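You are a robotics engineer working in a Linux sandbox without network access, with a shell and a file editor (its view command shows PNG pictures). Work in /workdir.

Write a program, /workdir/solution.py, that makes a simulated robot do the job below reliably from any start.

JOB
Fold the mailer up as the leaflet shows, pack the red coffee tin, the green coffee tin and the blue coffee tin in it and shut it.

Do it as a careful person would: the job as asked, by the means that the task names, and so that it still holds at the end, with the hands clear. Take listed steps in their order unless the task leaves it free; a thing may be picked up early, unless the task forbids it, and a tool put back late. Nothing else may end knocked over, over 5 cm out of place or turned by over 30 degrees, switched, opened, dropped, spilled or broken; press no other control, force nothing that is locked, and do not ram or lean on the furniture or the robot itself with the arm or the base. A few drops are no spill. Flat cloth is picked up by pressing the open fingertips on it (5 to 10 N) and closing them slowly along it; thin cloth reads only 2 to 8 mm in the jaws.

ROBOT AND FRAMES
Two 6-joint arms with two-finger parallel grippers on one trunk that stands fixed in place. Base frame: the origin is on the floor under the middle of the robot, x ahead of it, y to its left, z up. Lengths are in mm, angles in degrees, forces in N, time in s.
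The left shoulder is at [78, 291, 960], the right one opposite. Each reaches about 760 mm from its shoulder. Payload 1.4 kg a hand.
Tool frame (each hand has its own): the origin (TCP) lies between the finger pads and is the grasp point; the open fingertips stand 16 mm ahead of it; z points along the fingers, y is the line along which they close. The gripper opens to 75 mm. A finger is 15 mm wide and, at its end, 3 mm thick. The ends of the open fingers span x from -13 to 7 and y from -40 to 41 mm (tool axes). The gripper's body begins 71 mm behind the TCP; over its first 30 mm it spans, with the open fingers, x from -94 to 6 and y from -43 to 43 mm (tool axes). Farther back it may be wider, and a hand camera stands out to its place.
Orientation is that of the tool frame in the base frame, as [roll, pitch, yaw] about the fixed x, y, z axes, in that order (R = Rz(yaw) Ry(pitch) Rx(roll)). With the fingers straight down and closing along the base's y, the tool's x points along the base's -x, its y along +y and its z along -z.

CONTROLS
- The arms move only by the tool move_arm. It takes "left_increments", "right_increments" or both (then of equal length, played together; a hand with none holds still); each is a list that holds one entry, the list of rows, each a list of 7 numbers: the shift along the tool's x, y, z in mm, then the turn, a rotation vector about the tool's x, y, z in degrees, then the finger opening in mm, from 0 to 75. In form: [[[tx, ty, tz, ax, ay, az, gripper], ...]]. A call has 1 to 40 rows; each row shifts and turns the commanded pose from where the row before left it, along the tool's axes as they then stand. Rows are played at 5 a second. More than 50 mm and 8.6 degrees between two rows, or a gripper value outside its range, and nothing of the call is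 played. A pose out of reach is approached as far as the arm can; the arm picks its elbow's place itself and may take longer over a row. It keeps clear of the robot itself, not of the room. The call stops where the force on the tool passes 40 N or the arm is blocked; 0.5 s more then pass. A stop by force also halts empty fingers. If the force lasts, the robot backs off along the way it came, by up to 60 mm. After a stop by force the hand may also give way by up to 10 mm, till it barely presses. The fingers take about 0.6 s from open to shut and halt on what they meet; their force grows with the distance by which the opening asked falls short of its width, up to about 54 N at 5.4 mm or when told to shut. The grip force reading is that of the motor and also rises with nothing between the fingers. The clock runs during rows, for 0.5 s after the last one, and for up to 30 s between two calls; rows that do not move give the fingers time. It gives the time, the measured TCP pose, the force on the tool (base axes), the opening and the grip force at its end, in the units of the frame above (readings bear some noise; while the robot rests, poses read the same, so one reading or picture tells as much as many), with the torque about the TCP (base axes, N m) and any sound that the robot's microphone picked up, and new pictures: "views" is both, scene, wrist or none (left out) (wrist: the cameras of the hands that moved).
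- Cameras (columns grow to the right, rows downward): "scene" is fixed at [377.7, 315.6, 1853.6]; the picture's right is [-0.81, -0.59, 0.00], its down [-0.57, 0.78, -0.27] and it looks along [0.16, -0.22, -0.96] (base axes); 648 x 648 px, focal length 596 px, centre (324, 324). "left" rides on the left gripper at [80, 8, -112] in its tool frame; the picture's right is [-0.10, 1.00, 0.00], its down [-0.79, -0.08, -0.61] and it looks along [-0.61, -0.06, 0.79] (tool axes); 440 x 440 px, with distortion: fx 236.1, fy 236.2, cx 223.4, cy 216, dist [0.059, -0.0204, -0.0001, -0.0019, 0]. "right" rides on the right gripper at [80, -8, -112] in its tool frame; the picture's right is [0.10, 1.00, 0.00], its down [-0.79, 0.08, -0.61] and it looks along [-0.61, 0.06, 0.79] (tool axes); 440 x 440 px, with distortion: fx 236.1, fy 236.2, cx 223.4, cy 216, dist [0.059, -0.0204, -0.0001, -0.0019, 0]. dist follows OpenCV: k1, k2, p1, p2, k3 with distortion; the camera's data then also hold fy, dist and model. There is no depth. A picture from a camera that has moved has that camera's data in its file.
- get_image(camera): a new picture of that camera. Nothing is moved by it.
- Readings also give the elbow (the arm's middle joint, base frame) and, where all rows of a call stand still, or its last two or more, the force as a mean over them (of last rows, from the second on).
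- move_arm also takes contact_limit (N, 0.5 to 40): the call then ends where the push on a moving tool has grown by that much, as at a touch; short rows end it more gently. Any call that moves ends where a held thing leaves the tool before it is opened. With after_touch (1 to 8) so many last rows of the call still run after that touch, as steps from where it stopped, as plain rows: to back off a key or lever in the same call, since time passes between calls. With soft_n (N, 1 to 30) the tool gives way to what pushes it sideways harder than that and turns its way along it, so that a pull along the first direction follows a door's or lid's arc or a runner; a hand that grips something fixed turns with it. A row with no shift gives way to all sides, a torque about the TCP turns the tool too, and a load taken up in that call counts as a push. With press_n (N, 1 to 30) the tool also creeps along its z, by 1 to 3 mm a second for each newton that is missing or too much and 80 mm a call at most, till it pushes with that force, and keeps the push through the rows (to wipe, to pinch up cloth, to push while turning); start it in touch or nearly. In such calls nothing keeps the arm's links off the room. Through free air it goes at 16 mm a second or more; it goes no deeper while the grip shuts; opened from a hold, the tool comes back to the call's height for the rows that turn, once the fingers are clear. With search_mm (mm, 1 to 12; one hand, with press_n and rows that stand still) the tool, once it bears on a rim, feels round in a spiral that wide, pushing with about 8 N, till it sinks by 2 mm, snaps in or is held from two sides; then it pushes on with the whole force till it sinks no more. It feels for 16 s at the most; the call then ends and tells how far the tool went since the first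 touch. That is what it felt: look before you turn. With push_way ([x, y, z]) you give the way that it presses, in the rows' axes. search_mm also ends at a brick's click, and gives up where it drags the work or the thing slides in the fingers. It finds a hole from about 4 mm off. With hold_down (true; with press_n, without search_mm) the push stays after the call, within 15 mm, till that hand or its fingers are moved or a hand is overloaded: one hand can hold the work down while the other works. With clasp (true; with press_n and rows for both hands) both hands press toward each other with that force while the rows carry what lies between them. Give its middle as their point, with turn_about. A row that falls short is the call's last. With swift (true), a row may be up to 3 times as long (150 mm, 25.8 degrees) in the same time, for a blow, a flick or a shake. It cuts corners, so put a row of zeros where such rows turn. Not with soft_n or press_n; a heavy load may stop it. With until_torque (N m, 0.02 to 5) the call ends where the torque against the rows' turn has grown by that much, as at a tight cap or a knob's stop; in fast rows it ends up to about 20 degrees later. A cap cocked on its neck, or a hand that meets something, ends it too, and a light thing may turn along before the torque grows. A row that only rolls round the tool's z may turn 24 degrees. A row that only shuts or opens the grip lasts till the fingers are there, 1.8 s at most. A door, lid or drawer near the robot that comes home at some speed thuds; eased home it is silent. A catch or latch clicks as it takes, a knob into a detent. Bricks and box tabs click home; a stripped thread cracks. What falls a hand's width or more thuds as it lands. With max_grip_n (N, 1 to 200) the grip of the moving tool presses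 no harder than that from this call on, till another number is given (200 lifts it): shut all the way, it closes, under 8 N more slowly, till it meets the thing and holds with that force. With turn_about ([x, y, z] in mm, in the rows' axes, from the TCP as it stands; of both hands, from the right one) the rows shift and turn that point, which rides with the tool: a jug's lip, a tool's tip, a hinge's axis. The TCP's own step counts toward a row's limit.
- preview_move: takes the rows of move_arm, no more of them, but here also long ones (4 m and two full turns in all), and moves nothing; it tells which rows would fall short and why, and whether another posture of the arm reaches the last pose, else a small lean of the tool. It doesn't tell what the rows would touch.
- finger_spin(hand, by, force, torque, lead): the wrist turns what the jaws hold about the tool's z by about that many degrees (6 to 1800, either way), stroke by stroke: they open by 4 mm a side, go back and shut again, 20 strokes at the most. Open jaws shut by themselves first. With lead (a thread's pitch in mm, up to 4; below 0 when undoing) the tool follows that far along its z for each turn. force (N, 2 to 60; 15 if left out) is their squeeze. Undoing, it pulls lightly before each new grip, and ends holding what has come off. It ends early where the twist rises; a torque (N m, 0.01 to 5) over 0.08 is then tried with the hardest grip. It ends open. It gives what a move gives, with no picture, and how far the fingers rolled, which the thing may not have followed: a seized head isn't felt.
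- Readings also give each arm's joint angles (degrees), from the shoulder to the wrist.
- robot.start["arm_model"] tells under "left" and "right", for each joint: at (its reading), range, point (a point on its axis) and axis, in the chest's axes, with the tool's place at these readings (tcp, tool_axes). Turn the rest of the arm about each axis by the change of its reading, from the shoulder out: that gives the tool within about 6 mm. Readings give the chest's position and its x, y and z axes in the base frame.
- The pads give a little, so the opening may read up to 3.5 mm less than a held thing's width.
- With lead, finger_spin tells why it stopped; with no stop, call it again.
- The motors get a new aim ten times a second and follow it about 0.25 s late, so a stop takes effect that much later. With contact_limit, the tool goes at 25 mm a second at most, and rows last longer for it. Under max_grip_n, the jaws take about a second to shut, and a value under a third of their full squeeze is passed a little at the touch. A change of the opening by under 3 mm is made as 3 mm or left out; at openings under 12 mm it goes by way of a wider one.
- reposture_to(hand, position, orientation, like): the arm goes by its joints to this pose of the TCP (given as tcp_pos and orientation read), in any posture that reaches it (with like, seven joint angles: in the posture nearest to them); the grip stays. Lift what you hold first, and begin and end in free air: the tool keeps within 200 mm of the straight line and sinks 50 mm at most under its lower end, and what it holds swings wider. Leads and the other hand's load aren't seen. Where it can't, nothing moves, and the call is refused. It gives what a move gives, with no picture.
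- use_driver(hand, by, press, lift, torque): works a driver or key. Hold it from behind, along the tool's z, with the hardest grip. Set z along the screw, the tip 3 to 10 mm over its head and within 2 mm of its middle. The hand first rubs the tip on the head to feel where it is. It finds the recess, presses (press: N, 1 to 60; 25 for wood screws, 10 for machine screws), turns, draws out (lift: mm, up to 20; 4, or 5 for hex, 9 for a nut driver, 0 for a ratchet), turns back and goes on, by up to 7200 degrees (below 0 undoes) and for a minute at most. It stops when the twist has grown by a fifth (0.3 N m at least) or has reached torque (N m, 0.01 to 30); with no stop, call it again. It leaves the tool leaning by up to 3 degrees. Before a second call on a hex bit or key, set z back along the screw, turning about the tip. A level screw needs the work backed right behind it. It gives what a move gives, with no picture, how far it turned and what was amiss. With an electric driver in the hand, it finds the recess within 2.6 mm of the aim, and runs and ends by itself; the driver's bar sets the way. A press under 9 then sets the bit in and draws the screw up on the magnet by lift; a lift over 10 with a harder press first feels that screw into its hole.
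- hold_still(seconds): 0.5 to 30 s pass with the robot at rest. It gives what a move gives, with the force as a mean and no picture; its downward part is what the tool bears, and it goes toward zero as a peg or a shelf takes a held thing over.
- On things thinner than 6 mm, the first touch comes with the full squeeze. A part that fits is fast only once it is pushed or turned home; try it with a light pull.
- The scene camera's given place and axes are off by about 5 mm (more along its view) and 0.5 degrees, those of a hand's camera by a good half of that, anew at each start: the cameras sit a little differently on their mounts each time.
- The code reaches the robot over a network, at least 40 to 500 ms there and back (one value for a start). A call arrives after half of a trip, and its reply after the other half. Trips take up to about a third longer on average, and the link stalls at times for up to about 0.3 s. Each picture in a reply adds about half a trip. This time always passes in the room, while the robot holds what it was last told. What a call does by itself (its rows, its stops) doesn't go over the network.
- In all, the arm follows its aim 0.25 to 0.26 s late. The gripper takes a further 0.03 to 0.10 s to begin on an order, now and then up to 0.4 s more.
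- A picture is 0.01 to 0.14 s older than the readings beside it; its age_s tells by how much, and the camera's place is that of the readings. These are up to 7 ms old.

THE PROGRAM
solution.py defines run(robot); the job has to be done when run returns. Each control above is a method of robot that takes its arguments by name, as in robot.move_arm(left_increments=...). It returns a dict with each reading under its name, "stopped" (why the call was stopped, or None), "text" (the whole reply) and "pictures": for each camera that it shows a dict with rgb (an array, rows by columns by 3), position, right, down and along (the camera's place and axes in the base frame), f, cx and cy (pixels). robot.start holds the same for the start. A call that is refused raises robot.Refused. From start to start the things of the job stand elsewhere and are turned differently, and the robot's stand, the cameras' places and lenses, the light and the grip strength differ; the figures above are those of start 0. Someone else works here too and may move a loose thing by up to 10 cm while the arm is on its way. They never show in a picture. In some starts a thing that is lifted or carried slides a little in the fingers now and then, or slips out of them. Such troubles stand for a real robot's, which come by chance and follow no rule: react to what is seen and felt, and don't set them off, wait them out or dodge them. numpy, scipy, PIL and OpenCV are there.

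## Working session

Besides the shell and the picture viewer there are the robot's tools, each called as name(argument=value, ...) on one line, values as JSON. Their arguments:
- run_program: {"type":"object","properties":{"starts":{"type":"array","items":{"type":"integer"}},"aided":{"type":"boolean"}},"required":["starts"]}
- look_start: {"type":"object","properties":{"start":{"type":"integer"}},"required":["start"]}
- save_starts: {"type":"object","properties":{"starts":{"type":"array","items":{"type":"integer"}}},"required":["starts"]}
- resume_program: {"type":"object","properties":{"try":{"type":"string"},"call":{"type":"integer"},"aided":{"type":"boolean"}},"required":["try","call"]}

Start 0 reads:
time_s: 0.0
left_tcp_pos: [298.6, 150.5, 1011.6]
left_orientation: [180.0, 0.1, 179.9]
left_contact_force: [0.0, -0.5, 0.5]
left_torque: [-0.04, -0.01, 0.02]
left_grip_width: 75.0
left_grasp_force: 0.1
left_joint angles: [27.9, 10.8, 0.0, 85.5, 83.6, 90.1, 27.8]
left_elbow: [120.7, 268.1, 1219.0]
right_tcp_pos: [345.5, -501.7, 952.3]
right_orientation: [-179.4, -0.1, 179.8]
right_contact_force: [0.2, 0.5, -1.0]
right_torque: [0.01, -0.02, -0.03]
right_grip_width: 75.0
right_grasp_force: 0.1
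right_joint angles: [-31.2, 25.4, 0.0, 79.7, 74.7, 90.6, -31.1]
right_elbow: [174.0, -369.0, 1198.0]
chest position: [0.0, -0.0, 960.2]
chest axes: [[1.0, 0.0004, 0.0], [-0.0004, 1.0, 0.0], [0.0, 0.0, 1.0]]
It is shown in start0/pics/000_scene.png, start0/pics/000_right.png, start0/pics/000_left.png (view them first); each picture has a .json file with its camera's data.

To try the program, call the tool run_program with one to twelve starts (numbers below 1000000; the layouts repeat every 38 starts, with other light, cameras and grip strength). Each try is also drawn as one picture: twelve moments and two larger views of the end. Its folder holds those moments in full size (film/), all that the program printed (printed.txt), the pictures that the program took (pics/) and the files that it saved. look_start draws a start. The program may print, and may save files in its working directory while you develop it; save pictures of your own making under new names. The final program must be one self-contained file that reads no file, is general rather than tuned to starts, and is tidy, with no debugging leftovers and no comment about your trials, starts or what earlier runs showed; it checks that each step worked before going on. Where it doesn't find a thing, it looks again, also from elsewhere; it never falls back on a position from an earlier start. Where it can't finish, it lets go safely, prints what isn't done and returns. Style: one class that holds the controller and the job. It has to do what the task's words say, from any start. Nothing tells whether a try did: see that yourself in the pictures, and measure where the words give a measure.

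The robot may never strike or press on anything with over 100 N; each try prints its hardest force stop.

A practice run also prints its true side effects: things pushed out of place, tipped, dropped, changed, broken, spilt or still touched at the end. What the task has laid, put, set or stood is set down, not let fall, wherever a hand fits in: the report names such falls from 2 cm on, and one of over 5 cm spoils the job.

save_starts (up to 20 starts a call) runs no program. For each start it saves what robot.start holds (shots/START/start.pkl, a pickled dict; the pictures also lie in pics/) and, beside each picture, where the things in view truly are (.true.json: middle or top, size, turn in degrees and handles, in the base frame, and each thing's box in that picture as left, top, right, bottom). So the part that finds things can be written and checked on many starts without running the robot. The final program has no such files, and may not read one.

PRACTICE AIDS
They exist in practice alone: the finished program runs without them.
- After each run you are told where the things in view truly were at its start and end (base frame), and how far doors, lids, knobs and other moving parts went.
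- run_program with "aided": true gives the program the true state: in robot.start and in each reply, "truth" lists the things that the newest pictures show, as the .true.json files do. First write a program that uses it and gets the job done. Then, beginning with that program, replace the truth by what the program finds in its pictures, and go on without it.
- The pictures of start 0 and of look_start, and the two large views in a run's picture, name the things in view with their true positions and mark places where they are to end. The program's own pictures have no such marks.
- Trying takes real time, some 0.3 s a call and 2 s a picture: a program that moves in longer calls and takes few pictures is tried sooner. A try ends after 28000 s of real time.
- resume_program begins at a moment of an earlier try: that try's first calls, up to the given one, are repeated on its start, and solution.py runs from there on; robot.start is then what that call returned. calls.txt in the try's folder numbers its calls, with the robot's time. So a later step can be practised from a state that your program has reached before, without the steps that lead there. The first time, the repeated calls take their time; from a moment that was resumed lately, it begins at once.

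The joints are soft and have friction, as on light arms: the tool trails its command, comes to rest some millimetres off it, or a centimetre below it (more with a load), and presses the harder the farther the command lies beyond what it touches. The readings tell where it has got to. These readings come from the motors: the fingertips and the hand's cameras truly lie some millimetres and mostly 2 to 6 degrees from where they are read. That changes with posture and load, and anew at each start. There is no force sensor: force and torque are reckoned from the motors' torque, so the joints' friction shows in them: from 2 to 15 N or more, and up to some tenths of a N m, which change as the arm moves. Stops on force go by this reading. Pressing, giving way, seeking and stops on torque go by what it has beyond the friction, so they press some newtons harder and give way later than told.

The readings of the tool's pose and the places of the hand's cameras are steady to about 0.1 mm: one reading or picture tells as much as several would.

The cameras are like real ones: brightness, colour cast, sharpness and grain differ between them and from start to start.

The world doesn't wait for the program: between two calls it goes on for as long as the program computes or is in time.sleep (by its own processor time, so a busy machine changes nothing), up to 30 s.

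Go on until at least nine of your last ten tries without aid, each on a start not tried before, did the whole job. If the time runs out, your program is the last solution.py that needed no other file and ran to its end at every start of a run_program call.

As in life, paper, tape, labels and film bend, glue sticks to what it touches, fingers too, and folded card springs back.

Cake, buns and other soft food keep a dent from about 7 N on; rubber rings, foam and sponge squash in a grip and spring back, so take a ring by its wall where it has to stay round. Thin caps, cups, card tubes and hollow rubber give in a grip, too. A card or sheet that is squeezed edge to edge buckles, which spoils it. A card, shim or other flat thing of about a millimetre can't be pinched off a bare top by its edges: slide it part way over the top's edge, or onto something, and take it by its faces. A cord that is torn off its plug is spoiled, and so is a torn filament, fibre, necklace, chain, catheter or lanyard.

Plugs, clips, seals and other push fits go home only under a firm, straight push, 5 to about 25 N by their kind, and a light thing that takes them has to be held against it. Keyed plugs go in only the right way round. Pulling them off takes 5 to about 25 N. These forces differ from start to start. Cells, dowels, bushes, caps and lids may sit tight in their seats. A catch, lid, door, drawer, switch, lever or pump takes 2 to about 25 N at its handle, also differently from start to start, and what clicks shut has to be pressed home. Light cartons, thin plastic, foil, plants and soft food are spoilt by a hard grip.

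```bash
cd /workdir; ls -laR . | head -50; cat start0/pics/*.json; nproc; free -g
```

```text
.:
total 16
drwxr-xr-x  4 agent agent 4096 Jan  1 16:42 .
drwxr-xr-x 22 root  root  4096 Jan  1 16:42 ..
drwxr-xr-x  2 agent agent 4096 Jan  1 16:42 pics
drwxr-xr-x  3 agent agent 4096 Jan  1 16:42 start0

./pics:
total 8
drwxr-xr-x 2 agent agent 4096 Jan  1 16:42 .
drwxr-xr-x 4 agent agent 4096 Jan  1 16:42 ..

./start0:
total 12
drwxr-xr-x 3 agent agent 4096 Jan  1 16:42 .
drwxr-xr-x 4 agent agent 4096 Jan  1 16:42 ..
drwxr-xr-x 2 agent agent 4096 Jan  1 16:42 pics

./start0/pics:
total 1116
drwxr-xr-x 2 agent agent   4096 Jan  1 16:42 .
drwxr-xr-x 3 agent agent   4096 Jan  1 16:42 ..
-rw-r--r-- 1 agent agent    276 Jan  1  1970 000_left.json
-rw-r--r-- 1 agent agent 261528 Jan  1  1970 000_left.png
-rw-r--r-- 1 agent agent    276 Jan  1  1970 000_right.json
-rw-r--r-- 1 agent agent 211903 Jan  1  1970 000_right.png
-rw-r--r-- 1 agent agent    191 Jan  1  1970 000_scene.json
-rw-r--r-- 1 agent agent 644874 Jan  1  1970 000_scene.png
{"position": [218.1, 158.1, 1123.3], "right": [0.1018, 0.9948, 0.0001], "down": [0.7862, -0.0806, 0.6127], "along": [0.6096, -0.0623, -0.7903], "f": 236.1, "cx": 223.4, "cy": 216.0, "fy": 236.2, "dist": [0.059, -0.0204, -0.0001, -0.0019, 0], "model": "radial", "age_s": 0.023}{"position": [266.5, -509.1, 1063.8], "right": [-0.0924, 0.9957, -0.0103], "down": [0.7893, 0.0795, 0.6088], "along": [0.6071, 0.0481, -0.7932], "f": 236.1, "cx": 223.4, "cy": 216.0, "fy": 236.2, "dist": [0.059, -0.0204, -0.0001, -0.0019, 0], "model": "radial", "age_s": 0.04}{"position": [377.7, 315.6, 1853.6], "right": [-0.806, -0.592, 0.0], "down": [-0.57, 0.7761, -0.2696], "along": [0.1596, -0.2173, -0.963], "f": 595.6, "cx": 324.0, "cy": 324.0, "age_s": 0.12}2
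               total        used        free      shared  buff/cache   available
Mem:               3           0           3           0           0           3
Swap:              0           0           0
```

View /workdir/start0/pics/000_scene.png

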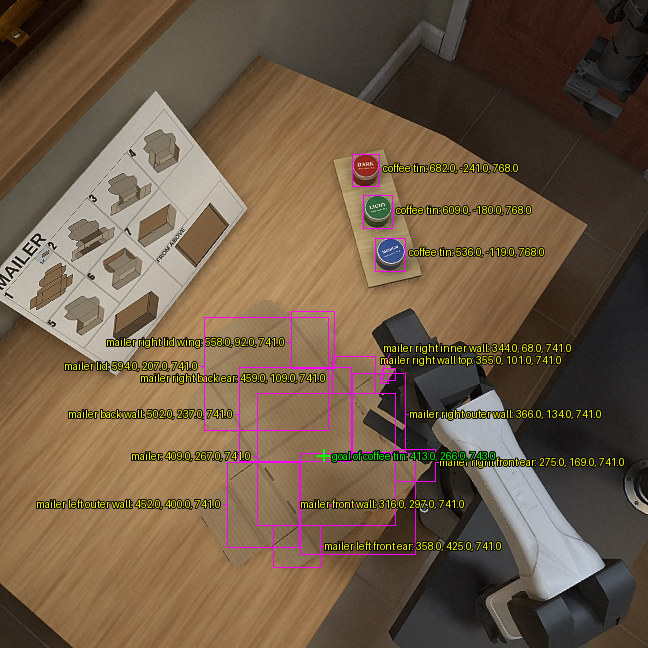

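View /workdir/start0/pics/000_left.png

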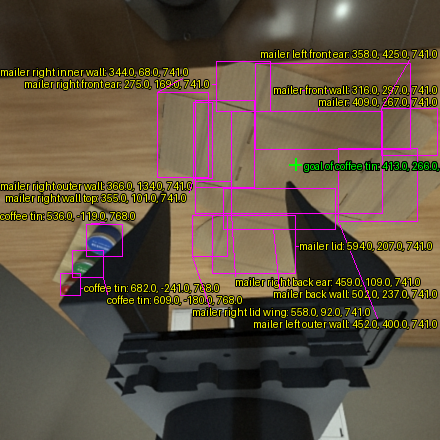

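View /workdir/start0/pics/000_right.png

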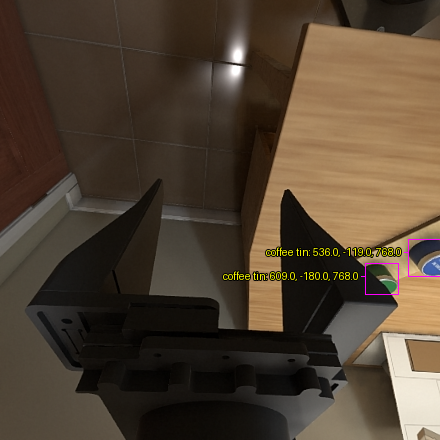

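save_starts(starts=[0,1,2,3,4,5,6,7,8,9,10,11,12,13,14,15,16,17,18,19])

```text
shots/0: start.pkl, pics/000_scene.true.json, pics/000_right.true.json, pics/000_left.true.json
shots/1: start.pkl, pics/000_scene.true.json, pics/000_right.true.json, pics/000_left.true.json
shots/2: start.pkl, pics/000_scene.true.json, pics/000_right.true.json, pics/000_left.true.json
shots/3: start.pkl, pics/000_scene.true.json, pics/000_right.true.json, pics/000_left.true.json
shots/4: start.pkl, pics/000_scene.true.json, pics/000_right.true.json, pics/000_left.true.json
shots/5: start.pkl, pics/000_scene.true.json, pics/000_right.true.json, pics/000_left.true.json
shots/6: start.pkl, pics/000_scene.true.json, pics/000_right.true.json, pics/000_left.true.json
shots/7: start.pkl, pics/000_scene.true.json, pics/000_right.true.json, pics/000_left.true.json
shots/8: start.pkl, pics/000_scene.true.json, pics/000_right.true.json, pics/000_left.true.json
shots/9: start.pkl, pics/000_scene.true.json, pics/000_right.true.json, pics/000_left.true.json
shots/10: start.pkl, pics/000_scene.true.json, pics/000_right.true.json, pics/000_left.true.json
shots/11: start.pkl, pics/000_scene.true.json, pics/000_right.true.json, pics/000_left.true.json
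shots/12: start.pkl, pics/000_scene.true.json, pics/000_right.true.json, pics/000_left.true.json
shots/13: start.pkl, pics/000_scene.true.json, pics/000_right.true.json, pics/000_left.true.json
shots/14: start.pkl, pics/000_scene.true.json, pics/000_right.true.json, pics/000_left.true.json
shots/15: start.pkl, pics/000_scene.true.json, pics/000_right.true.json, pics/000_left.true.json
shots/16: start.pkl, pics/000_scene.true.json, pics/000_right.true.json, pics/000_left.true.json
shots/17: start.pkl, pics/000_scene.true.json, pics/000_right.true.json, pics/000_left.true.json
shots/18: start.pkl, pics/000_scene.true.json, pics/000_right.true.json, pics/000_left.true.json
shots/19: start.pkl, pics/000_scene.true.json, pics/000_right.true.json, pics/000_left.true.json
```

```bash
cd /workdir; ls shots/0 shots/0/pics; cat shots/0/pics/000_scene.true.json; echo; python3 -c "
import pickle
d=pickle.load(open('shots/0/start.pkl','rb'))
for k,v in d.items():
    if k=='pictures':
        for c,p in v.items(): print(c,{a:(b.shape if a=='rgb' else b) for a,b in p.items()})
    else: print(k,':',v)
"
```

```text
shots/0:
pics
start.pkl

shots/0/pics:
000_left.json
000_left.png
000_left.true.json
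000_right.json
000_right.png
000_right.true.json
000_scene.json
000_scene.png
000_scene.true.json
{"time_s": 0.0, "things": [{"name": "mailer", "centre": [409.0, 267.0, 741.0], "size": [216.0, 133.0, 3.0], "yaw": -108.0, "tilt": 0, "foot_top_z": [740.0, 743.0], "box": [257, 393, 395, 525]}, {"name": "coffee tin", "centre": [682.0, -241.0, 768.0], "size": [55.0, 55.0, 37.0], "yaw": -139.0, "tilt": 0, "foot_top_z": [750.0, 787.0], "box": [352, 154, 379, 186]}, {"name": "mailer inside", "top": [413.0, 266.0, 743.0], "size": [172.0, 106.0], "yaw": -108.0}, {"name": "coffee tin", "centre": [609.0, -180.0, 768.0], "size": [55.0, 55.0, 37.0], "yaw": -130.0, "tilt": 0, "foot_top_z": [750.0, 787.0], "box": [363, 195, 392, 228]}, {"name": "coffee tin", "centre": [536.0, -119.0, 768.0], "size": [55.0, 55.0, 37.0], "yaw": -121.0, "tilt": 0, "foot_top_z": [750.0, 787.0], "box": [375, 238, 405, 271]}, {"name": "mailer right front ear", "centre": [275.0, 169.0, 741.0], "handles": [[271.0, 144.0, 741.0]], "moves": "turns", "axis": [-0.95, 0.31, 0.0], "pivot": [283.0, 198.0, 741.0], "now": -0.0, "shut_open": [90.0, 0.0], "box": [395, 449, 435, 481]}, {"name": "mailer right outer wall", "centre": [366.0, 134.0, 741.0], "moves": "turns", "axis": [-0.95, 0.31, 0.0], "pivot": [375.0, 164.0, 741.0], "now": 0.0, "shut_open": [90.0, 0.0], "box": [352, 373, 405, 452]}, {"name": "mailer right wall top", "centre": [355.0, 101.0, 741.0], "moves": "turns", "axis": [-0.95, 0.31, 0.0], "pivot": [356.0, 104.0, 741.0], "now": 0.0, "shut_open": [90.0, 0.0], "box": [380, 373, 388, 383]}, {"name": "mailer right inner wall", "centre": [344.0, 68.0, 741.0], "handles": [[337.0, 46.0, 741.0]], "moves": "turns", "axis": [-0.95, 0.31, 0.0], "pivot": [354.0, 98.0, 741.0], "now": 0.0, "shut_open": [90.0, 0.0], "box":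 [383, 368, 395, 380]}, {"name": "mailer front wall", "centre": [316.0, 297.0, 741.0], "moves": "turns", "axis": [0.31, 0.95, 0.0], "pivot": [346.0, 288.0, 741.0], "now": 0.0, "shut_open": [90.0, 0.0], "box": [300, 453, 415, 554]}, {"name": "mailer right back ear", "centre": [459.0, 109.0, 741.0], "handles": [[448.0, 87.0, 741.0]], "moves": "turns", "axis": [-0.95, 0.31, 0.0], "pivot": [470.0, 137.0, 741.0], "now": 0.0, "shut_open": [90.0, 0.0], "box": [332, 356, 375, 393]}, {"name": "mailer back wall", "centre": [502.0, 237.0, 741.0], "moves": "turns", "axis": [-0.31, -0.95, 0.0], "pivot": [472.0, 247.0, 741.0], "now": -0.0, "shut_open": [90.0, 0.0], "box": [239, 367, 351, 461]}, {"name": "mailer right lid wing", "centre": [558.0, 92.0, 741.0], "handles": [[565.0, 66.0, 741.0]], "moves": "turns", "axis": [-0.95, 0.31, 0.0], "pivot": [562.0, 115.0, 741.0], "now": 0.0, "shut_open": [90.0, 0.0], "box": [291, 311, 334, 368]}, {"name": "mailer left front ear", "centre": [358.0, 425.0, 741.0], "handles": [[370.0, 447.0, 741.0]], "moves": "turns", "axis": [0.95, -0.31, 0.0], "pivot": [347.0, 397.0, 741.0], "now": -0.0, "shut_open": [90.0, 0.0], "box": [273, 525, 320, 567]}, {"name": "mailer left outer wall", "centre": [452.0, 400.0, 741.0], "moves": "turns", "axis": [0.95, -0.31, 0.0], "pivot": [442.0, 370.0, 741.0], "now": 0.0, "shut_open": [90.0, 0.0], "box": [227, 462, 299, 547]}, {"name": "mailer lid", "centre": [594.0, 207.0, 741.0], "moves": "turns", "axis": [-0.31, -0.95, 0.0], "pivot": [532.0, 227.0, 741.0], "now": 0.0, "shut_open": [90.0, 0.0], "box": [204, 317, 328, 430]}]}
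stopped : None
text : time_s: 0.0
left_tcp_pos: [298.6, 150.5, 1011.6]
left_orientation: [180.0, 0.1, 179.9]
left_contact_force: [0.0, -0.5, 0.5]
left_torque: [-0.04, -0.01, 0.02]
left_grip_width: 75.0
left_grasp_force: 0.1
left_joint angles: [27.9, 10.8, 0.0, 85.5, 83.6, 90.1, 27.8]
left_elbow: [120.7, 268.1, 1219.0]
right_tcp_pos: [345.5, -501.7, 952.3]
right_orientation: [-179.4, -0.1, 179.8]
right_contact_force: [0.2, 0.5, -1.0]
right_torque: [0.01, -0.02, -0.03]
right_grip_width: 75.0
right_grasp_force: 0.1
right_joint angles: [-31.2, 25.4, 0.0, 79.7, 74.7, 90.6, -31.1]
right_elbow: [174.0, -369.0, 1198.0]
chest position: [0.0, -0.0, 960.2]
chest axes: [[1.0, 0.0004, 0.0], [-0.0004, 1.0, 0.0], [0.0, 0.0, 1.0]]
time_s : 0.0
left_tcp_pos : [298.6, 150.5, 1011.6]
left_orientation : [180.0, 0.1, 179.9]
left_contact_force : [0.0, -0.5, 0.5]
left_torque : [-0.04, -0.01, 0.02]
left_grip_width : 75.0
left_grasp_force : 0.1
left_joint angles : [27.9, 10.8, 0.0, 85.5, 83.6, 90.1, 27.8]
left_elbow : [120.7, 268.1, 1219.0]
right_tcp_pos : [345.5, -501.7, 952.3]
right_orientation : [-179.4, -0.1, 179.8]
right_contact_force : [0.2, 0.5, -1.0]
right_torque : [0.01, -0.02, -0.03]
right_grip_width : 75.0
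right_grasp_force : 0.1
right_joint angles : [-31.2, 25.4, 0.0, 79.7, 74.7, 90.6, -31.1]
right_elbow : [174.0, -369.0, 1198.0]
chest position : [0.0, -0.0, 960.2]
chest axes : [[1.0, 0.0004, 0.0], [-0.0004, 1.0, 0.0], [0.0, 0.0, 1.0]]
scene {'position': array([ 377.7,  315.6, 1853.6]), 'right': array([-0.806, -0.592,  0.   ]), 'down': array([-0.57  ,  0.7761, -0.2696]), 'along': array([ 0.1596, -0.2173, -0.963 ]), 'f': 595.6, 'cx': 324.0, 'cy': 324.0, 'age_s': 0.12, 'rgb': (648, 648, 3)}
right {'position': array([ 266.5, -509.1, 1063.8]), 'right': array([-0.0924,  0.9957, -0.0103]), 'down': array([0.7893, 0.0795, 0.6088]), 'along': array([ 0.6071,  0.0481, -0.7932]), 'f': 236.1, 'cx': 223.4, 'cy': 216.0, 'fy': 236.2, 'dist': array([ 0.059 , -0.0204, -0.0001, -0.0019,  0.    ]), 'model': 'radial', 'age_s': 0.04, 'rgb': (440, 440, 3)}
left {'position': array([ 218.1,  158.1, 1123.3]), 'right': array([1.018e-01, 9.948e-01, 1.000e-04]), 'down': array([ 0.7862, -0.0806,  0.6127]), 'along': array([ 0.6096, -0.0623, -0.7903]), 'f': 236.1, 'cx': 223.4, 'cy': 216.0, 'fy': 236.2, 'dist': array([ 0.059 , -0.0204, -0.0001, -0.0019,  0.    ]), 'model': 'radial', 'age_s': 0.023, 'rgb': (440, 440, 3)}
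arm_model : {'left': {'at': [27.95, 10.78, 0.0, 85.54, 83.62, 90.07, 27.8], 'range': [[-148.0, 173.0], [-88.0, 118.0], [0.0, 0.0], [2.0, 175.0], [-88.0, 88.0], [2.0, 178.0], [-118.0, 118.0]], 'point': [[60.0, 300.0, -40.9], [77.7, 290.6, 0.0], [77.7, 290.6, 0.0], [121.3, 267.5, 259.3], [342.2, 150.3, 292.0], [377.2, 131.7, 218.1], [342.4, 150.3, 182.7]], 'axis': [[0.0, 0.0, -1.0], [0.4686, 0.8834, 0.0], [0.0, 0.0, 0.0], [0.4686, 0.8834, 0.0], [0.4686, 0.8834, 0.0], [0.8834, -0.4686, 0.0011], [-0.0016, -0.0006, 1.0]], 'slides': [False, False, False, False, False, False, False], 'tcp': [298.6, 150.5, 51.6], 'tool_axes': [[-1.0, 0.0025, -0.0016], [0.0025, 1.0, 0.0006], [0.0016, 0.0006, -1.0]]}, 'right': {'at': [-31.24, 25.43, 0.0, 79.68, 74.71, 90.56, -31.06], 'range': [[-148.0, 173.0], [-88.0, 118.0], [0.0, 0.0], [2.0, 175.0], [-88.0, 88.0], [2.0, 178.0], [-118.0, 118.0]], 'point': [[60.0, -300.0, -40.9], [77.1, -310.4, 0.0], [77.1, -310.4, 0.0], [174.0, -369.1, 238.4], [389.6, -499.9, 232.5], [423.6, -520.6, 158.6], [389.7, -500.4, 123.2]], 'axis': [[0.0, 0.0, 1.0], [0.5187, 0.855, 0.0], [0.0, 0.0, 0.0], [0.5187, 0.855, 0.0], [0.5187, 0.855, 0.0], [-0.855, 0.5187, -0.0033], [-0.0023, -0.0101, -0.9999]], 'slides': [False, False, False, False, False, False, False], 'tcp': [345.4, -501.6, -7.7], 'tool_axes': [[-1.0, 0.0033, 0.0023], [0.0033, 0.9999, -0.0101], [-0.0023, -0.0101, -0.9999]]}}
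```

save_starts(starts=[20,21,22,23,24,25,26,27,28,29,30,31,32,33,34,35,36,37])

```text
shots/20: start.pkl, pics/000_scene.true.json, pics/000_right.true.json, pics/000_left.true.json
shots/21: start.pkl, pics/000_scene.true.json, pics/000_right.true.json, pics/000_left.true.json
shots/22: start.pkl, pics/000_scene.true.json, pics/000_right.true.json, pics/000_left.true.json
shots/23: start.pkl, pics/000_scene.true.json, pics/000_right.true.json, pics/000_left.true.json
shots/24: start.pkl, pics/000_scene.true.json, pics/000_right.true.json, pics/000_left.true.json
shots/25: start.pkl, pics/000_scene.true.json, pics/000_right.true.json, pics/000_left.true.json
shots/26: start.pkl, pics/000_scene.true.json, pics/000_right.true.json, pics/000_left.true.json
shots/27: start.pkl, pics/000_scene.true.json, pics/000_right.true.json, pics/000_left.true.json
shots/28: start.pkl, pics/000_scene.true.json, pics/000_right.true.json, pics/000_left.true.json
shots/29: start.pkl, pics/000_scene.true.json, pics/000_right.true.json, pics/000_left.true.json
shots/30: start.pkl, pics/000_scene.true.json, pics/000_right.true.json, pics/000_left.true.json
shots/31: start.pkl, pics/000_scene.true.json, pics/000_right.true.json, pics/000_left.true.json
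shots/32: start.pkl, pics/000_scene.true.json, pics/000_right.true.json, pics/000_left.true.json
shots/33: start.pkl, pics/000_scene.true.json, pics/000_right.true.json, pics/000_left.true.json
shots/34: start.pkl, pics/000_scene.true.json, pics/000_right.true.json, pics/000_left.true.json
shots/35: start.pkl, pics/000_scene.true.json, pics/000_right.true.json, pics/000_left.true.json
shots/36: start.pkl, pics/000_scene.true.json, pics/000_right.true.json, pics/000_left.true.json
shots/37: start.pkl, pics/000_scene.true.json, pics/000_right.true.json, pics/000_left.true.json
```

```bash
cd /workdir; mkdir -p w; python3 -c "
import pickle,cv2,numpy as np
ims=[]
for s in range(38):
    d=pickle.load(open(f'shots/{s}/start.pkl','rb'))
    im=d['pictures']['scene']['rgb'][:,:,::-1].copy()
    im=cv2.resize(im,(480,480),interpolation=cv2.INTER_AREA)
    cv2.putText(im,str(s),(5,30),0,1,(0,255,255),2)
    ims.append(im)
while len(ims)%12: ims.append(ims[0]*0)
for k in range(0,len(ims),12):
    cv2.imwrite(f'w/ov{k//12}.png',np.vstack([np.hstack(ims[k+r*4:k+r*4+4]) for r in range(3)]))
d=pickle.load(open('shots/0/start.pkl','rb'))
im=d['pictures']['scene']['rgb'][:,:,::-1]
cv2.imwrite('w/s0.png',cv2.resize(im,None,fx=2,fy=2,interpolation=cv2.INTER_CUBIC))
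"
```

```text
(no output)
```

View /workdir/w/ov0.png

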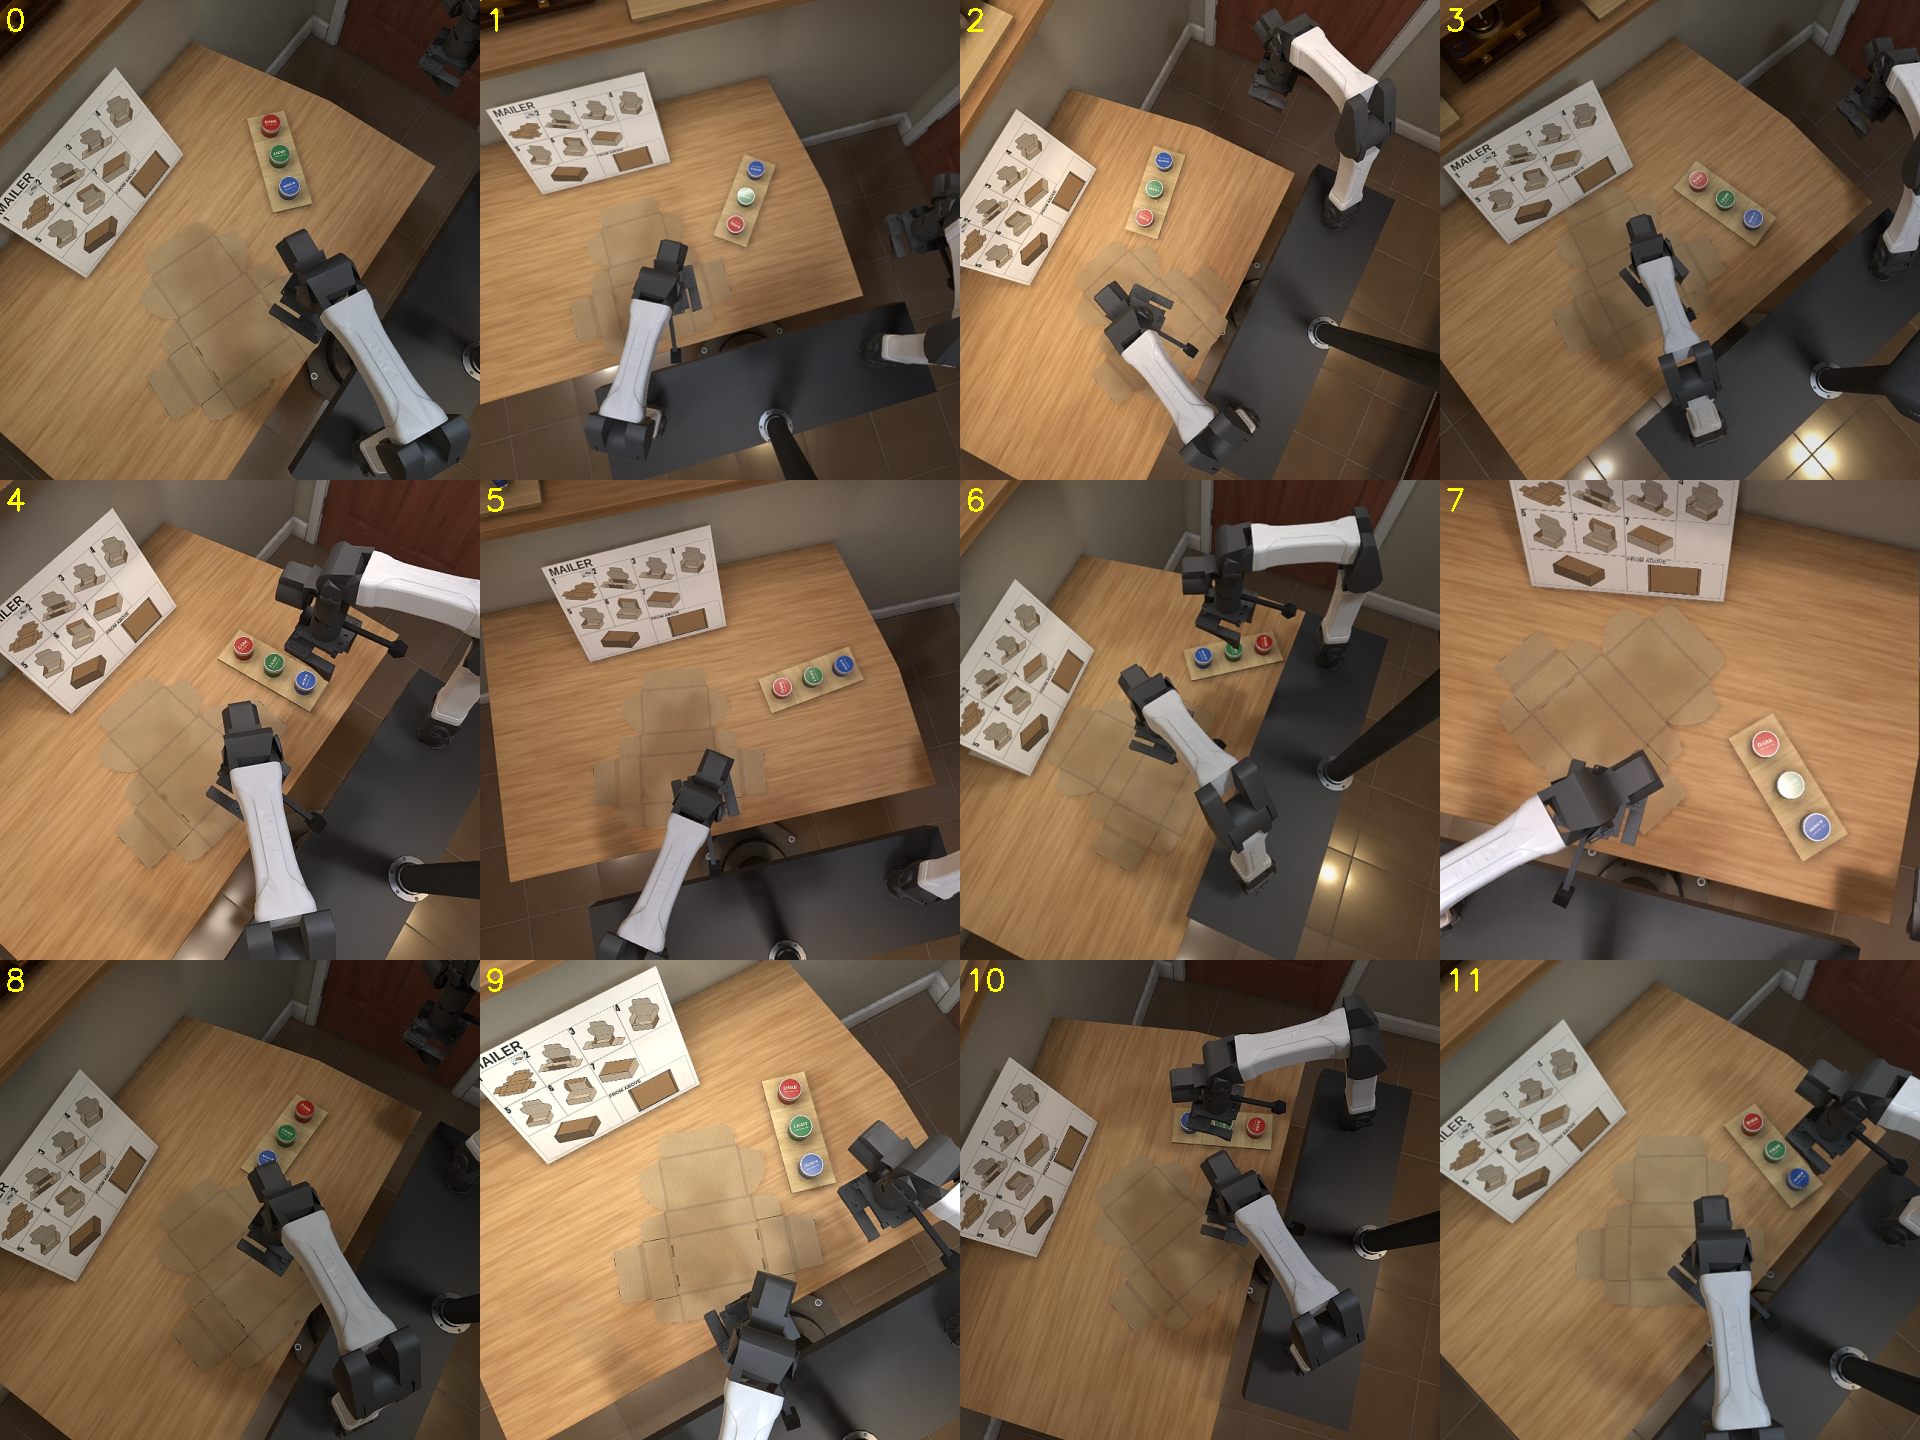

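View /workdir/w/s0.png

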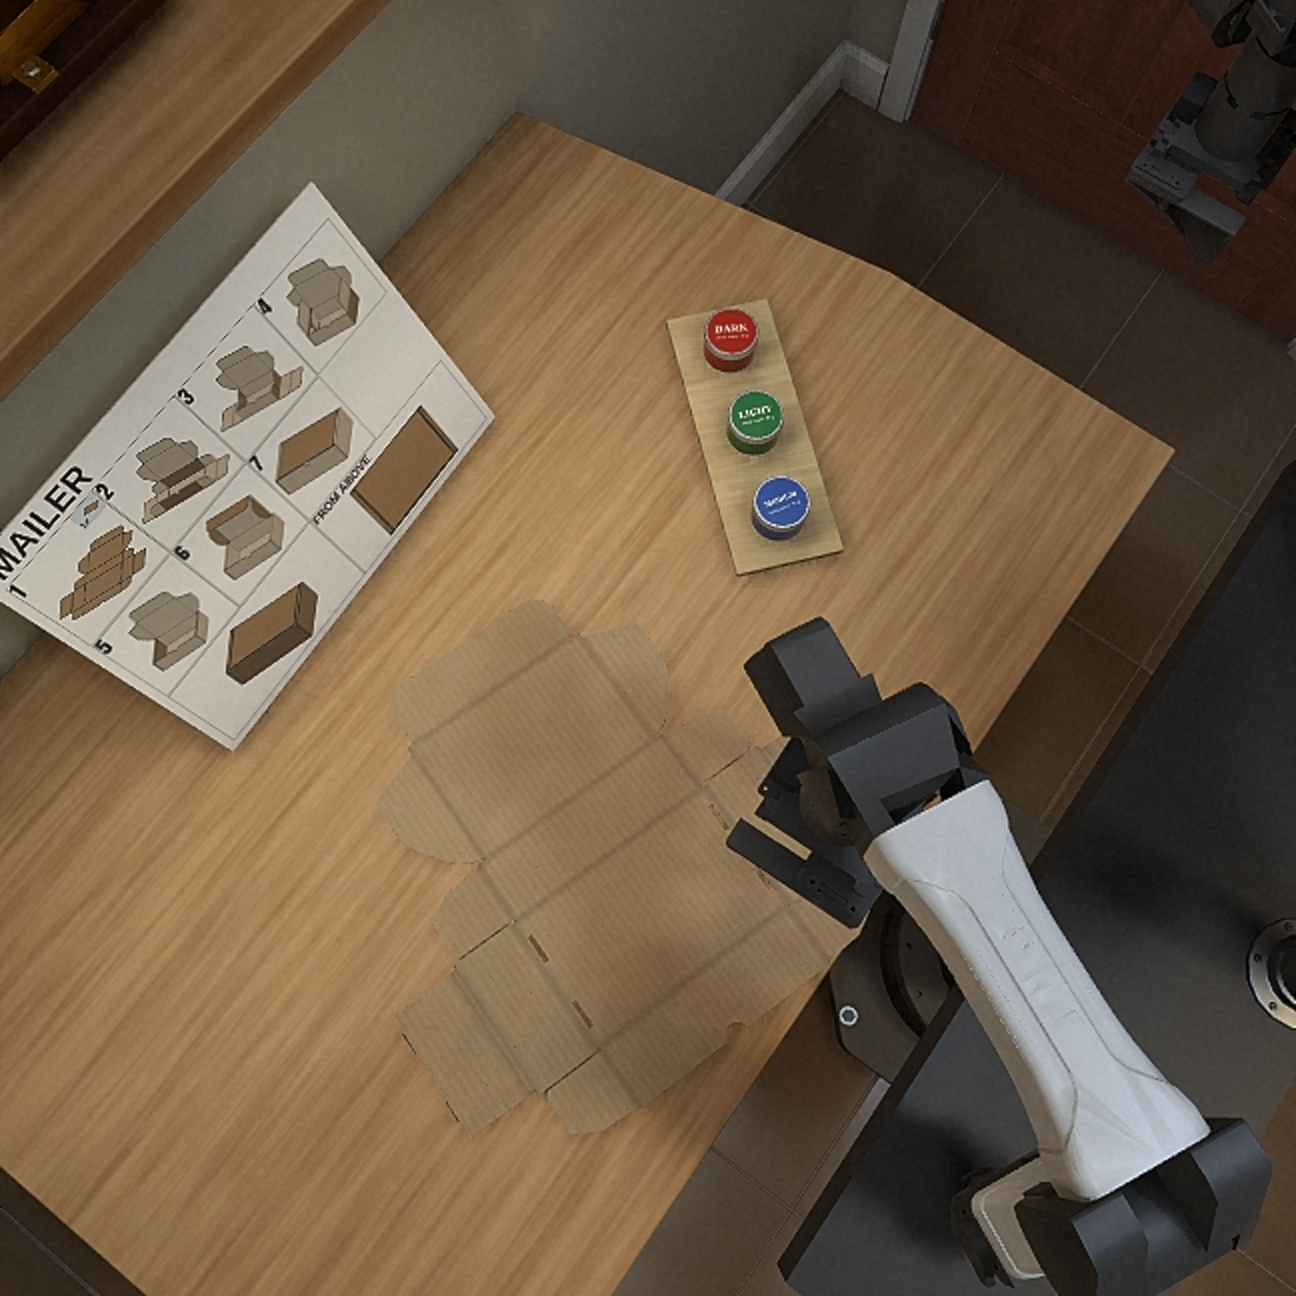

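```bash
cd /workdir; python3 -c "
import pickle,cv2,numpy as np,json
d=pickle.load(open('shots/9/start.pkl','rb'))
im=d['pictures']['scene']['rgb'][:,:,::-1]
cv2.imwrite('w/leaf.png',cv2.resize(im[0:290,0:310],None,fx=4,fy=4,interpolation=cv2.INTER_CUBIC))
for s in range(38):
    th={}
    tins=[]
    for c in ['scene','left','right']:
        j=json.load(open(f'shots/{s}/pics/000_{c}.true.json'))
        for t in j['things']:
            if t['name']=='coffee tin':
                if t['centre'] not in tins: tins.append(t['centre'])
                ts=t['size']
            else: th[t['name']]=t
    d=pickle.load(open(f'shots/{s}/start.pkl','rb'))
    m=th.get('mailer',{})
    print(s,m.get('centre'),m.get('size'),m.get('yaw'),tins,ts, d['chest position'], [k for k in th if not k.startswith('mailer')], np.round(d['pictures']['scene']['position']), d['pictures']['scene']['f'])
"
```

```text
0 [409.0, 267.0, 741.0] [216.0, 133.0, 3.0] -108.0 [[682.0, -241.0, 768.0], [609.0, -180.0, 768.0], [536.0, -119.0, 768.0]] [55.0, 55.0, 37.0] [0.0, -0.0, 960.2] [] [ 378.  316. 1854.] 595.6
1 [360.0, 254.0, 741.0] [216.0, 133.0, 3.0] -89.0 [[510.0, -53.0, 768.0], [587.0, -109.0, 768.0], [664.0, -164.0, 768.0]] [55.0, 55.0, 37.0] [0.2, -0.1, 960.2] [] [ 278.   60. 1896.] 503.1
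2 [349.0, 216.0, 741.0] [216.0, 133.0, 3.0] -109.0 [[559.0, -70.0, 768.0], [574.0, -164.0, 768.0], [589.0, -258.0, 768.0]] [55.0, 55.0, 37.0] [-0.1, -0.0, 960.0] [] [ 318.   48. 1882.] 491.3
3 [435.0, 203.0, 741.0] [216.0, 133.0, 3.0] -103.0 [[570.0, -126.0, 768.0], [477.0, -145.0, 768.0], [384.0, -165.0, 768.0]] [55.0, 55.0, 37.0] [0.0, 0.2, 960.0] [] [ 190.  272. 2165.] 702.2
4 [436.0, 68.0, 741.0] [216.0, 133.0, 3.0] -97.0 [[566.0, -267.0, 768.0], [471.0, -273.0, 768.0], [376.0, -279.0, 768.0]] [55.0, 55.0, 37.0] [0.0, 0.1, 960.0] ['sample board'] [ 224.  188. 1765.] 568.7
5 [427.0, 172.0, 741.0] [216.0, 133.0, 3.0] -98.0 [[607.0, -165.0, 768.0], [620.0, -259.0, 768.0], [633.0, -353.0, 768.0]] [55.0, 55.0, 37.0] [-0.1, 0.0, 960.0] [] [ 347.   64. 1868.] 531.4
6 [370.0, 161.0, 741.0] [216.0, 133.0, 3.0] -94.0 [[244.0, -334.0, 768.0], [320.0, -277.0, 768.0], [395.0, -220.0, 768.0]] [55.0, 55.0, 37.0] [0.1, -0.0, 959.9] ['sample board'] [ 170.  349. 1815.] 540.9
7 [438.0, 159.0, 741.0] [216.0, 133.0, 3.0] -124.0 [[489.0, -203.0, 768.0], [421.0, -269.0, 768.0], [352.0, -335.0, 768.0]] [55.0, 55.0, 37.0] [-0.0, 0.1, 960.1] ['sample board'] [ 336.  -60. 1851.] 719.2
8 [338.0, 153.0, 741.0] [216.0, 133.0, 3.0] -106.0 [[488.0, -324.0, 768.0], [493.0, -229.0, 768.0], [497.0, -134.0, 768.0]] [55.0, 55.0, 37.0] [-0.1, 0.3, 960.2] [] [ 307.  306. 1792.] 556.6
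9 [425.0, 66.0, 741.0] [216.0, 133.0, 3.0] -107.0 [[693.0, -273.0, 768.0], [601.0, -249.0, 768.0], [509.0, -226.0, 768.0]] [55.0, 55.0, 37.0] [-0.1, -0.1, 960.0] ['sample board'] [ 405.   65. 1789.] 596.0
10 [377.0, 149.0, 741.0] [216.0, 133.0, 3.0] -123.0 [[295.0, -252.0, 768.0], [388.0, -234.0, 768.0], [481.0, -216.0, 768.0]] [55.0, 55.0, 37.0] [0.2, -0.0, 959.9] ['sample board'] [ 330.  202. 1824.] 531.0
11 [412.0, 68.0, 741.0] [216.0, 133.0, 3.0] -137.0 [[482.0, -327.0, 768.0], [389.0, -308.0, 768.0], [296.0, -289.0, 768.0]] [55.0, 55.0, 37.0] [0.2, -0.2, 959.9] ['sample board'] [ 322.  138. 1810.] 565.8
12 [311.0, 134.0, 741.0] [216.0, 133.0, 3.0] -116.0 [[443.0, -227.0, 768.0], [538.0, -223.0, 768.0], [633.0, -220.0, 768.0]] [55.0, 55.0, 37.0] [-0.0, -0.1, 960.0] [] [-251. 1178. 1857.] 890.2
13 [360.0, 104.0, 741.0] [216.0, 133.0, 3.0] -84.0 [[503.0, -294.0, 768.0], [416.0, -258.0, 768.0], [328.0, -222.0, 768.0]] [55.0, 55.0, 37.0] [-0.0, 0.0, 960.0] ['sample board'] [ 294.  174. 1749.] 528.4
14 [353.0, 66.0, 741.0] [216.0, 133.0, 3.0] -102.0 [[488.0, -280.0, 768.0], [579.0, -307.0, 768.0], [670.0, -334.0, 768.0]] [55.0, 55.0, 37.0] [-0.1, 0.1, 960.0] [] [ 312.  242. 1773.] 589.1
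15 [415.0, 126.0, 741.0] [216.0, 133.0, 3.0] -113.0 [[474.0, -213.0, 768.0], [381.0, -235.0, 768.0], [289.0, -257.0, 768.0]] [55.0, 55.0, 37.0] [-0.0, 0.1, 960.0] ['sample board'] [ 348.  318. 1778.] 530.3
16 [373.0, 143.0, 741.0] [216.0, 133.0, 3.0] -110.0 [[454.0, -338.0, 768.0], [472.0, -244.0, 768.0], [490.0, -151.0, 768.0]] [55.0, 55.0, 37.0] [0.3, -0.1, 960.0] [] [ 283.   87. 1829.] 600.6
17 [396.0, 258.0, 741.0] [216.0, 133.0, 3.0] -135.0 [[676.0, -160.0, 768.0], [589.0, -120.0, 768.0], [503.0, -81.0, 768.0]] [55.0, 55.0, 37.0] [0.0, -0.1, 960.1] [] [ 190. -116. 2173.] 803.5
18 [277.0, 31.0, 741.0] [216.0, 133.0, 3.0] -84.0 [[442.0, -334.0, 768.0], [533.0, -308.0, 768.0], [625.0, -282.0, 768.0]] [55.0, 55.0, 37.0] [0.1, 0.0, 960.0] [] [   3. -312. 2090.] 890.2
19 [373.0, 115.0, 741.0] [216.0, 133.0, 3.0] -81.0 [[678.0, -323.0, 768.0], [593.0, -279.0, 768.0], [509.0, -236.0, 768.0]] [55.0, 55.0, 37.0] [-0.0, 0.0, 959.9] [] [ -80. -220. 2138.] 890.2
20 [427.0, 121.0, 741.0] [216.0, 133.0, 3.0] -92.0 [[423.0, -229.0, 768.0], [517.0, -222.0, 768.0], [612.0, -216.0, 768.0]] [55.0, 55.0, 37.0] [0.1, -0.1, 959.9] ['sample board'] [ 343.  175. 1799.] 551.1
21 [375.0, 208.0, 741.0] [216.0, 133.0, 3.0] -80.0 [[471.0, -110.0, 768.0], [380.0, -137.0, 768.0], [289.0, -163.0, 768.0]] [55.0, 55.0, 37.0] [0.1, 0.1, 959.9] ['sample board'] [  86.  480. 2103.] 730.6
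22 [342.0, 74.0, 741.0] [216.0, 133.0, 3.0] -71.0 [[267.0, -285.0, 768.0], [362.0, -282.0, 768.0], [457.0, -278.0, 768.0]] [55.0, 55.0, 37.0] [-0.0, -0.0, 960.0] ['sample board'] [ 324. 1108. 1526.] 890.2
23 [433.0, 205.0, 741.0] [216.0, 133.0, 3.0] -85.0 [[653.0, -190.0, 768.0], [662.0, -96.0, 768.0], [670.0, -1.0, 768.0]] [55.0, 55.0, 37.0] [-0.1, 0.2, 960.1] [] [ 367.  104. 1873.] 542.9
24 [380.0, 178.0, 741.0] [216.0, 133.0, 3.0] -74.0 [[531.0, -199.0, 768.0], [436.0, -196.0, 768.0], [341.0, -194.0, 768.0]] [55.0, 55.0, 37.0] [-0.2, -0.0, 959.9] [] [ 260.  321. 1793.] 628.1
25 [472.0, 202.0, 741.0] [216.0, 133.0, 3.0] -72.0 [[621.0, -247.0, 768.0], [528.0, -226.0, 768.0], [435.0, -205.0, 768.0]] [55.0, 55.0, 37.0] [0.1, -0.1, 960.0] [] [ 387.   86. 1897.] 617.7
26 [347.0, 191.0, 741.0] [216.0, 133.0, 3.0] -77.0 [[570.0, -127.0, 768.0], [541.0, -217.0, 768.0], [512.0, -308.0, 768.0]] [55.0, 55.0, 37.0] [-0.0, 0.0, 960.1] ['sample board'] [ 326.  294. 1794.] 547.9
27 [344.0, 232.0, 741.0] [216.0, 133.0, 3.0] -76.0 [[584.0, -7.0, 768.0], [565.0, -100.0, 768.0], [546.0, -193.0, 768.0]] [55.0, 55.0, 37.0] [0.1, -0.0, 960.0] [] [ 294.  320. 1839.] 611.2
28 [367.0, 220.0, 741.0] [216.0, 133.0, 3.0] -63.0 [[527.0, -118.0, 768.0], [432.0, -127.0, 768.0], [338.0, -136.0, 768.0]] [55.0, 55.0, 37.0] [0.1, 0.2, 960.0] [] [ 141. -218. 1834.] 661.1
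29 [443.0, 223.0, 741.0] [216.0, 133.0, 3.0] -73.0 [[609.0, -62.0, 768.0], [628.0, -155.0, 768.0], [647.0, -248.0, 768.0]] [55.0, 55.0, 37.0] [-0.1, 0.0, 959.9] [] [ 249.  232. 1853.] 658.9
30 [293.0, 209.0, 741.0] [216.0, 133.0, 3.0] -76.0 [[567.0, -94.0, 768.0], [474.0, -112.0, 768.0], [381.0, -130.0, 768.0]] [55.0, 55.0, 37.0] [-0.1, 0.2, 959.9] [] [ 292.  420. 1725.] 579.0
31 [466.0, 162.0, 741.0] [216.0, 133.0, 3.0] -68.0 [[621.0, -167.0, 768.0], [526.0, -170.0, 768.0], [431.0, -173.0, 768.0]] [55.0, 55.0, 37.0] [-0.1, 0.0, 960.0] ['sample board'] [ 454.   42. 1821.] 519.9
32 [419.0, 65.0, 741.0] [216.0, 133.0, 3.0] -77.0 [[580.0, -233.0, 768.0], [496.0, -277.0, 768.0], [412.0, -322.0, 768.0]] [55.0, 55.0, 37.0] [-0.1, -0.1, 960.0] ['sample board'] [ 148.  334. 2064.] 760.3
33 [348.0, 135.0, 741.0] [216.0, 133.0, 3.0] -108.0 [[405.0, -245.0, 768.0], [497.0, -266.0, 768.0], [590.0, -286.0, 768.0]] [55.0, 55.0, 37.0] [0.1, 0.1, 960.1] ['sample board'] [ 290.  233. 1766.] 592.6
34 [278.0, 90.0, 741.0] [216.0, 133.0, 3.0] -85.0 [[462.0, -237.0, 768.0], [508.0, -320.0, 768.0], [554.0, -403.0, 768.0]] [55.0, 55.0, 37.0] [-0.2, -0.1, 959.9] ['sample board'] [ 188. -243. 1795.] 523.3
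35 [340.0, 181.0, 741.0] [216.0, 133.0, 3.0] -75.0 [[516.0, -184.0, 768.0], [424.0, -205.0, 768.0], [331.0, -226.0, 768.0]] [55.0, 55.0, 37.0] [0.1, 0.2, 960.1] ['sample board'] [ 315.  155. 1824.] 479.4
36 [347.0, 272.0, 741.0] [216.0, 133.0, 3.0] -70.0 [[427.0, -168.0, 768.0], [509.0, -120.0, 768.0], [591.0, -72.0, 768.0]] [55.0, 55.0, 37.0] [-0.0, -0.1, 960.0] [] [ 103.  549. 1715.] 587.4
37 [338.0, 70.0, 741.0] [216.0, 133.0, 3.0] -85.0 [[571.0, -418.0, 768.0], [590.0, -325.0, 768.0], [608.0, -232.0, 768.0]] [55.0, 55.0, 37.0] [0.0, -0.1, 960.1] [] [ 287. -111. 1810.] 611.8
```

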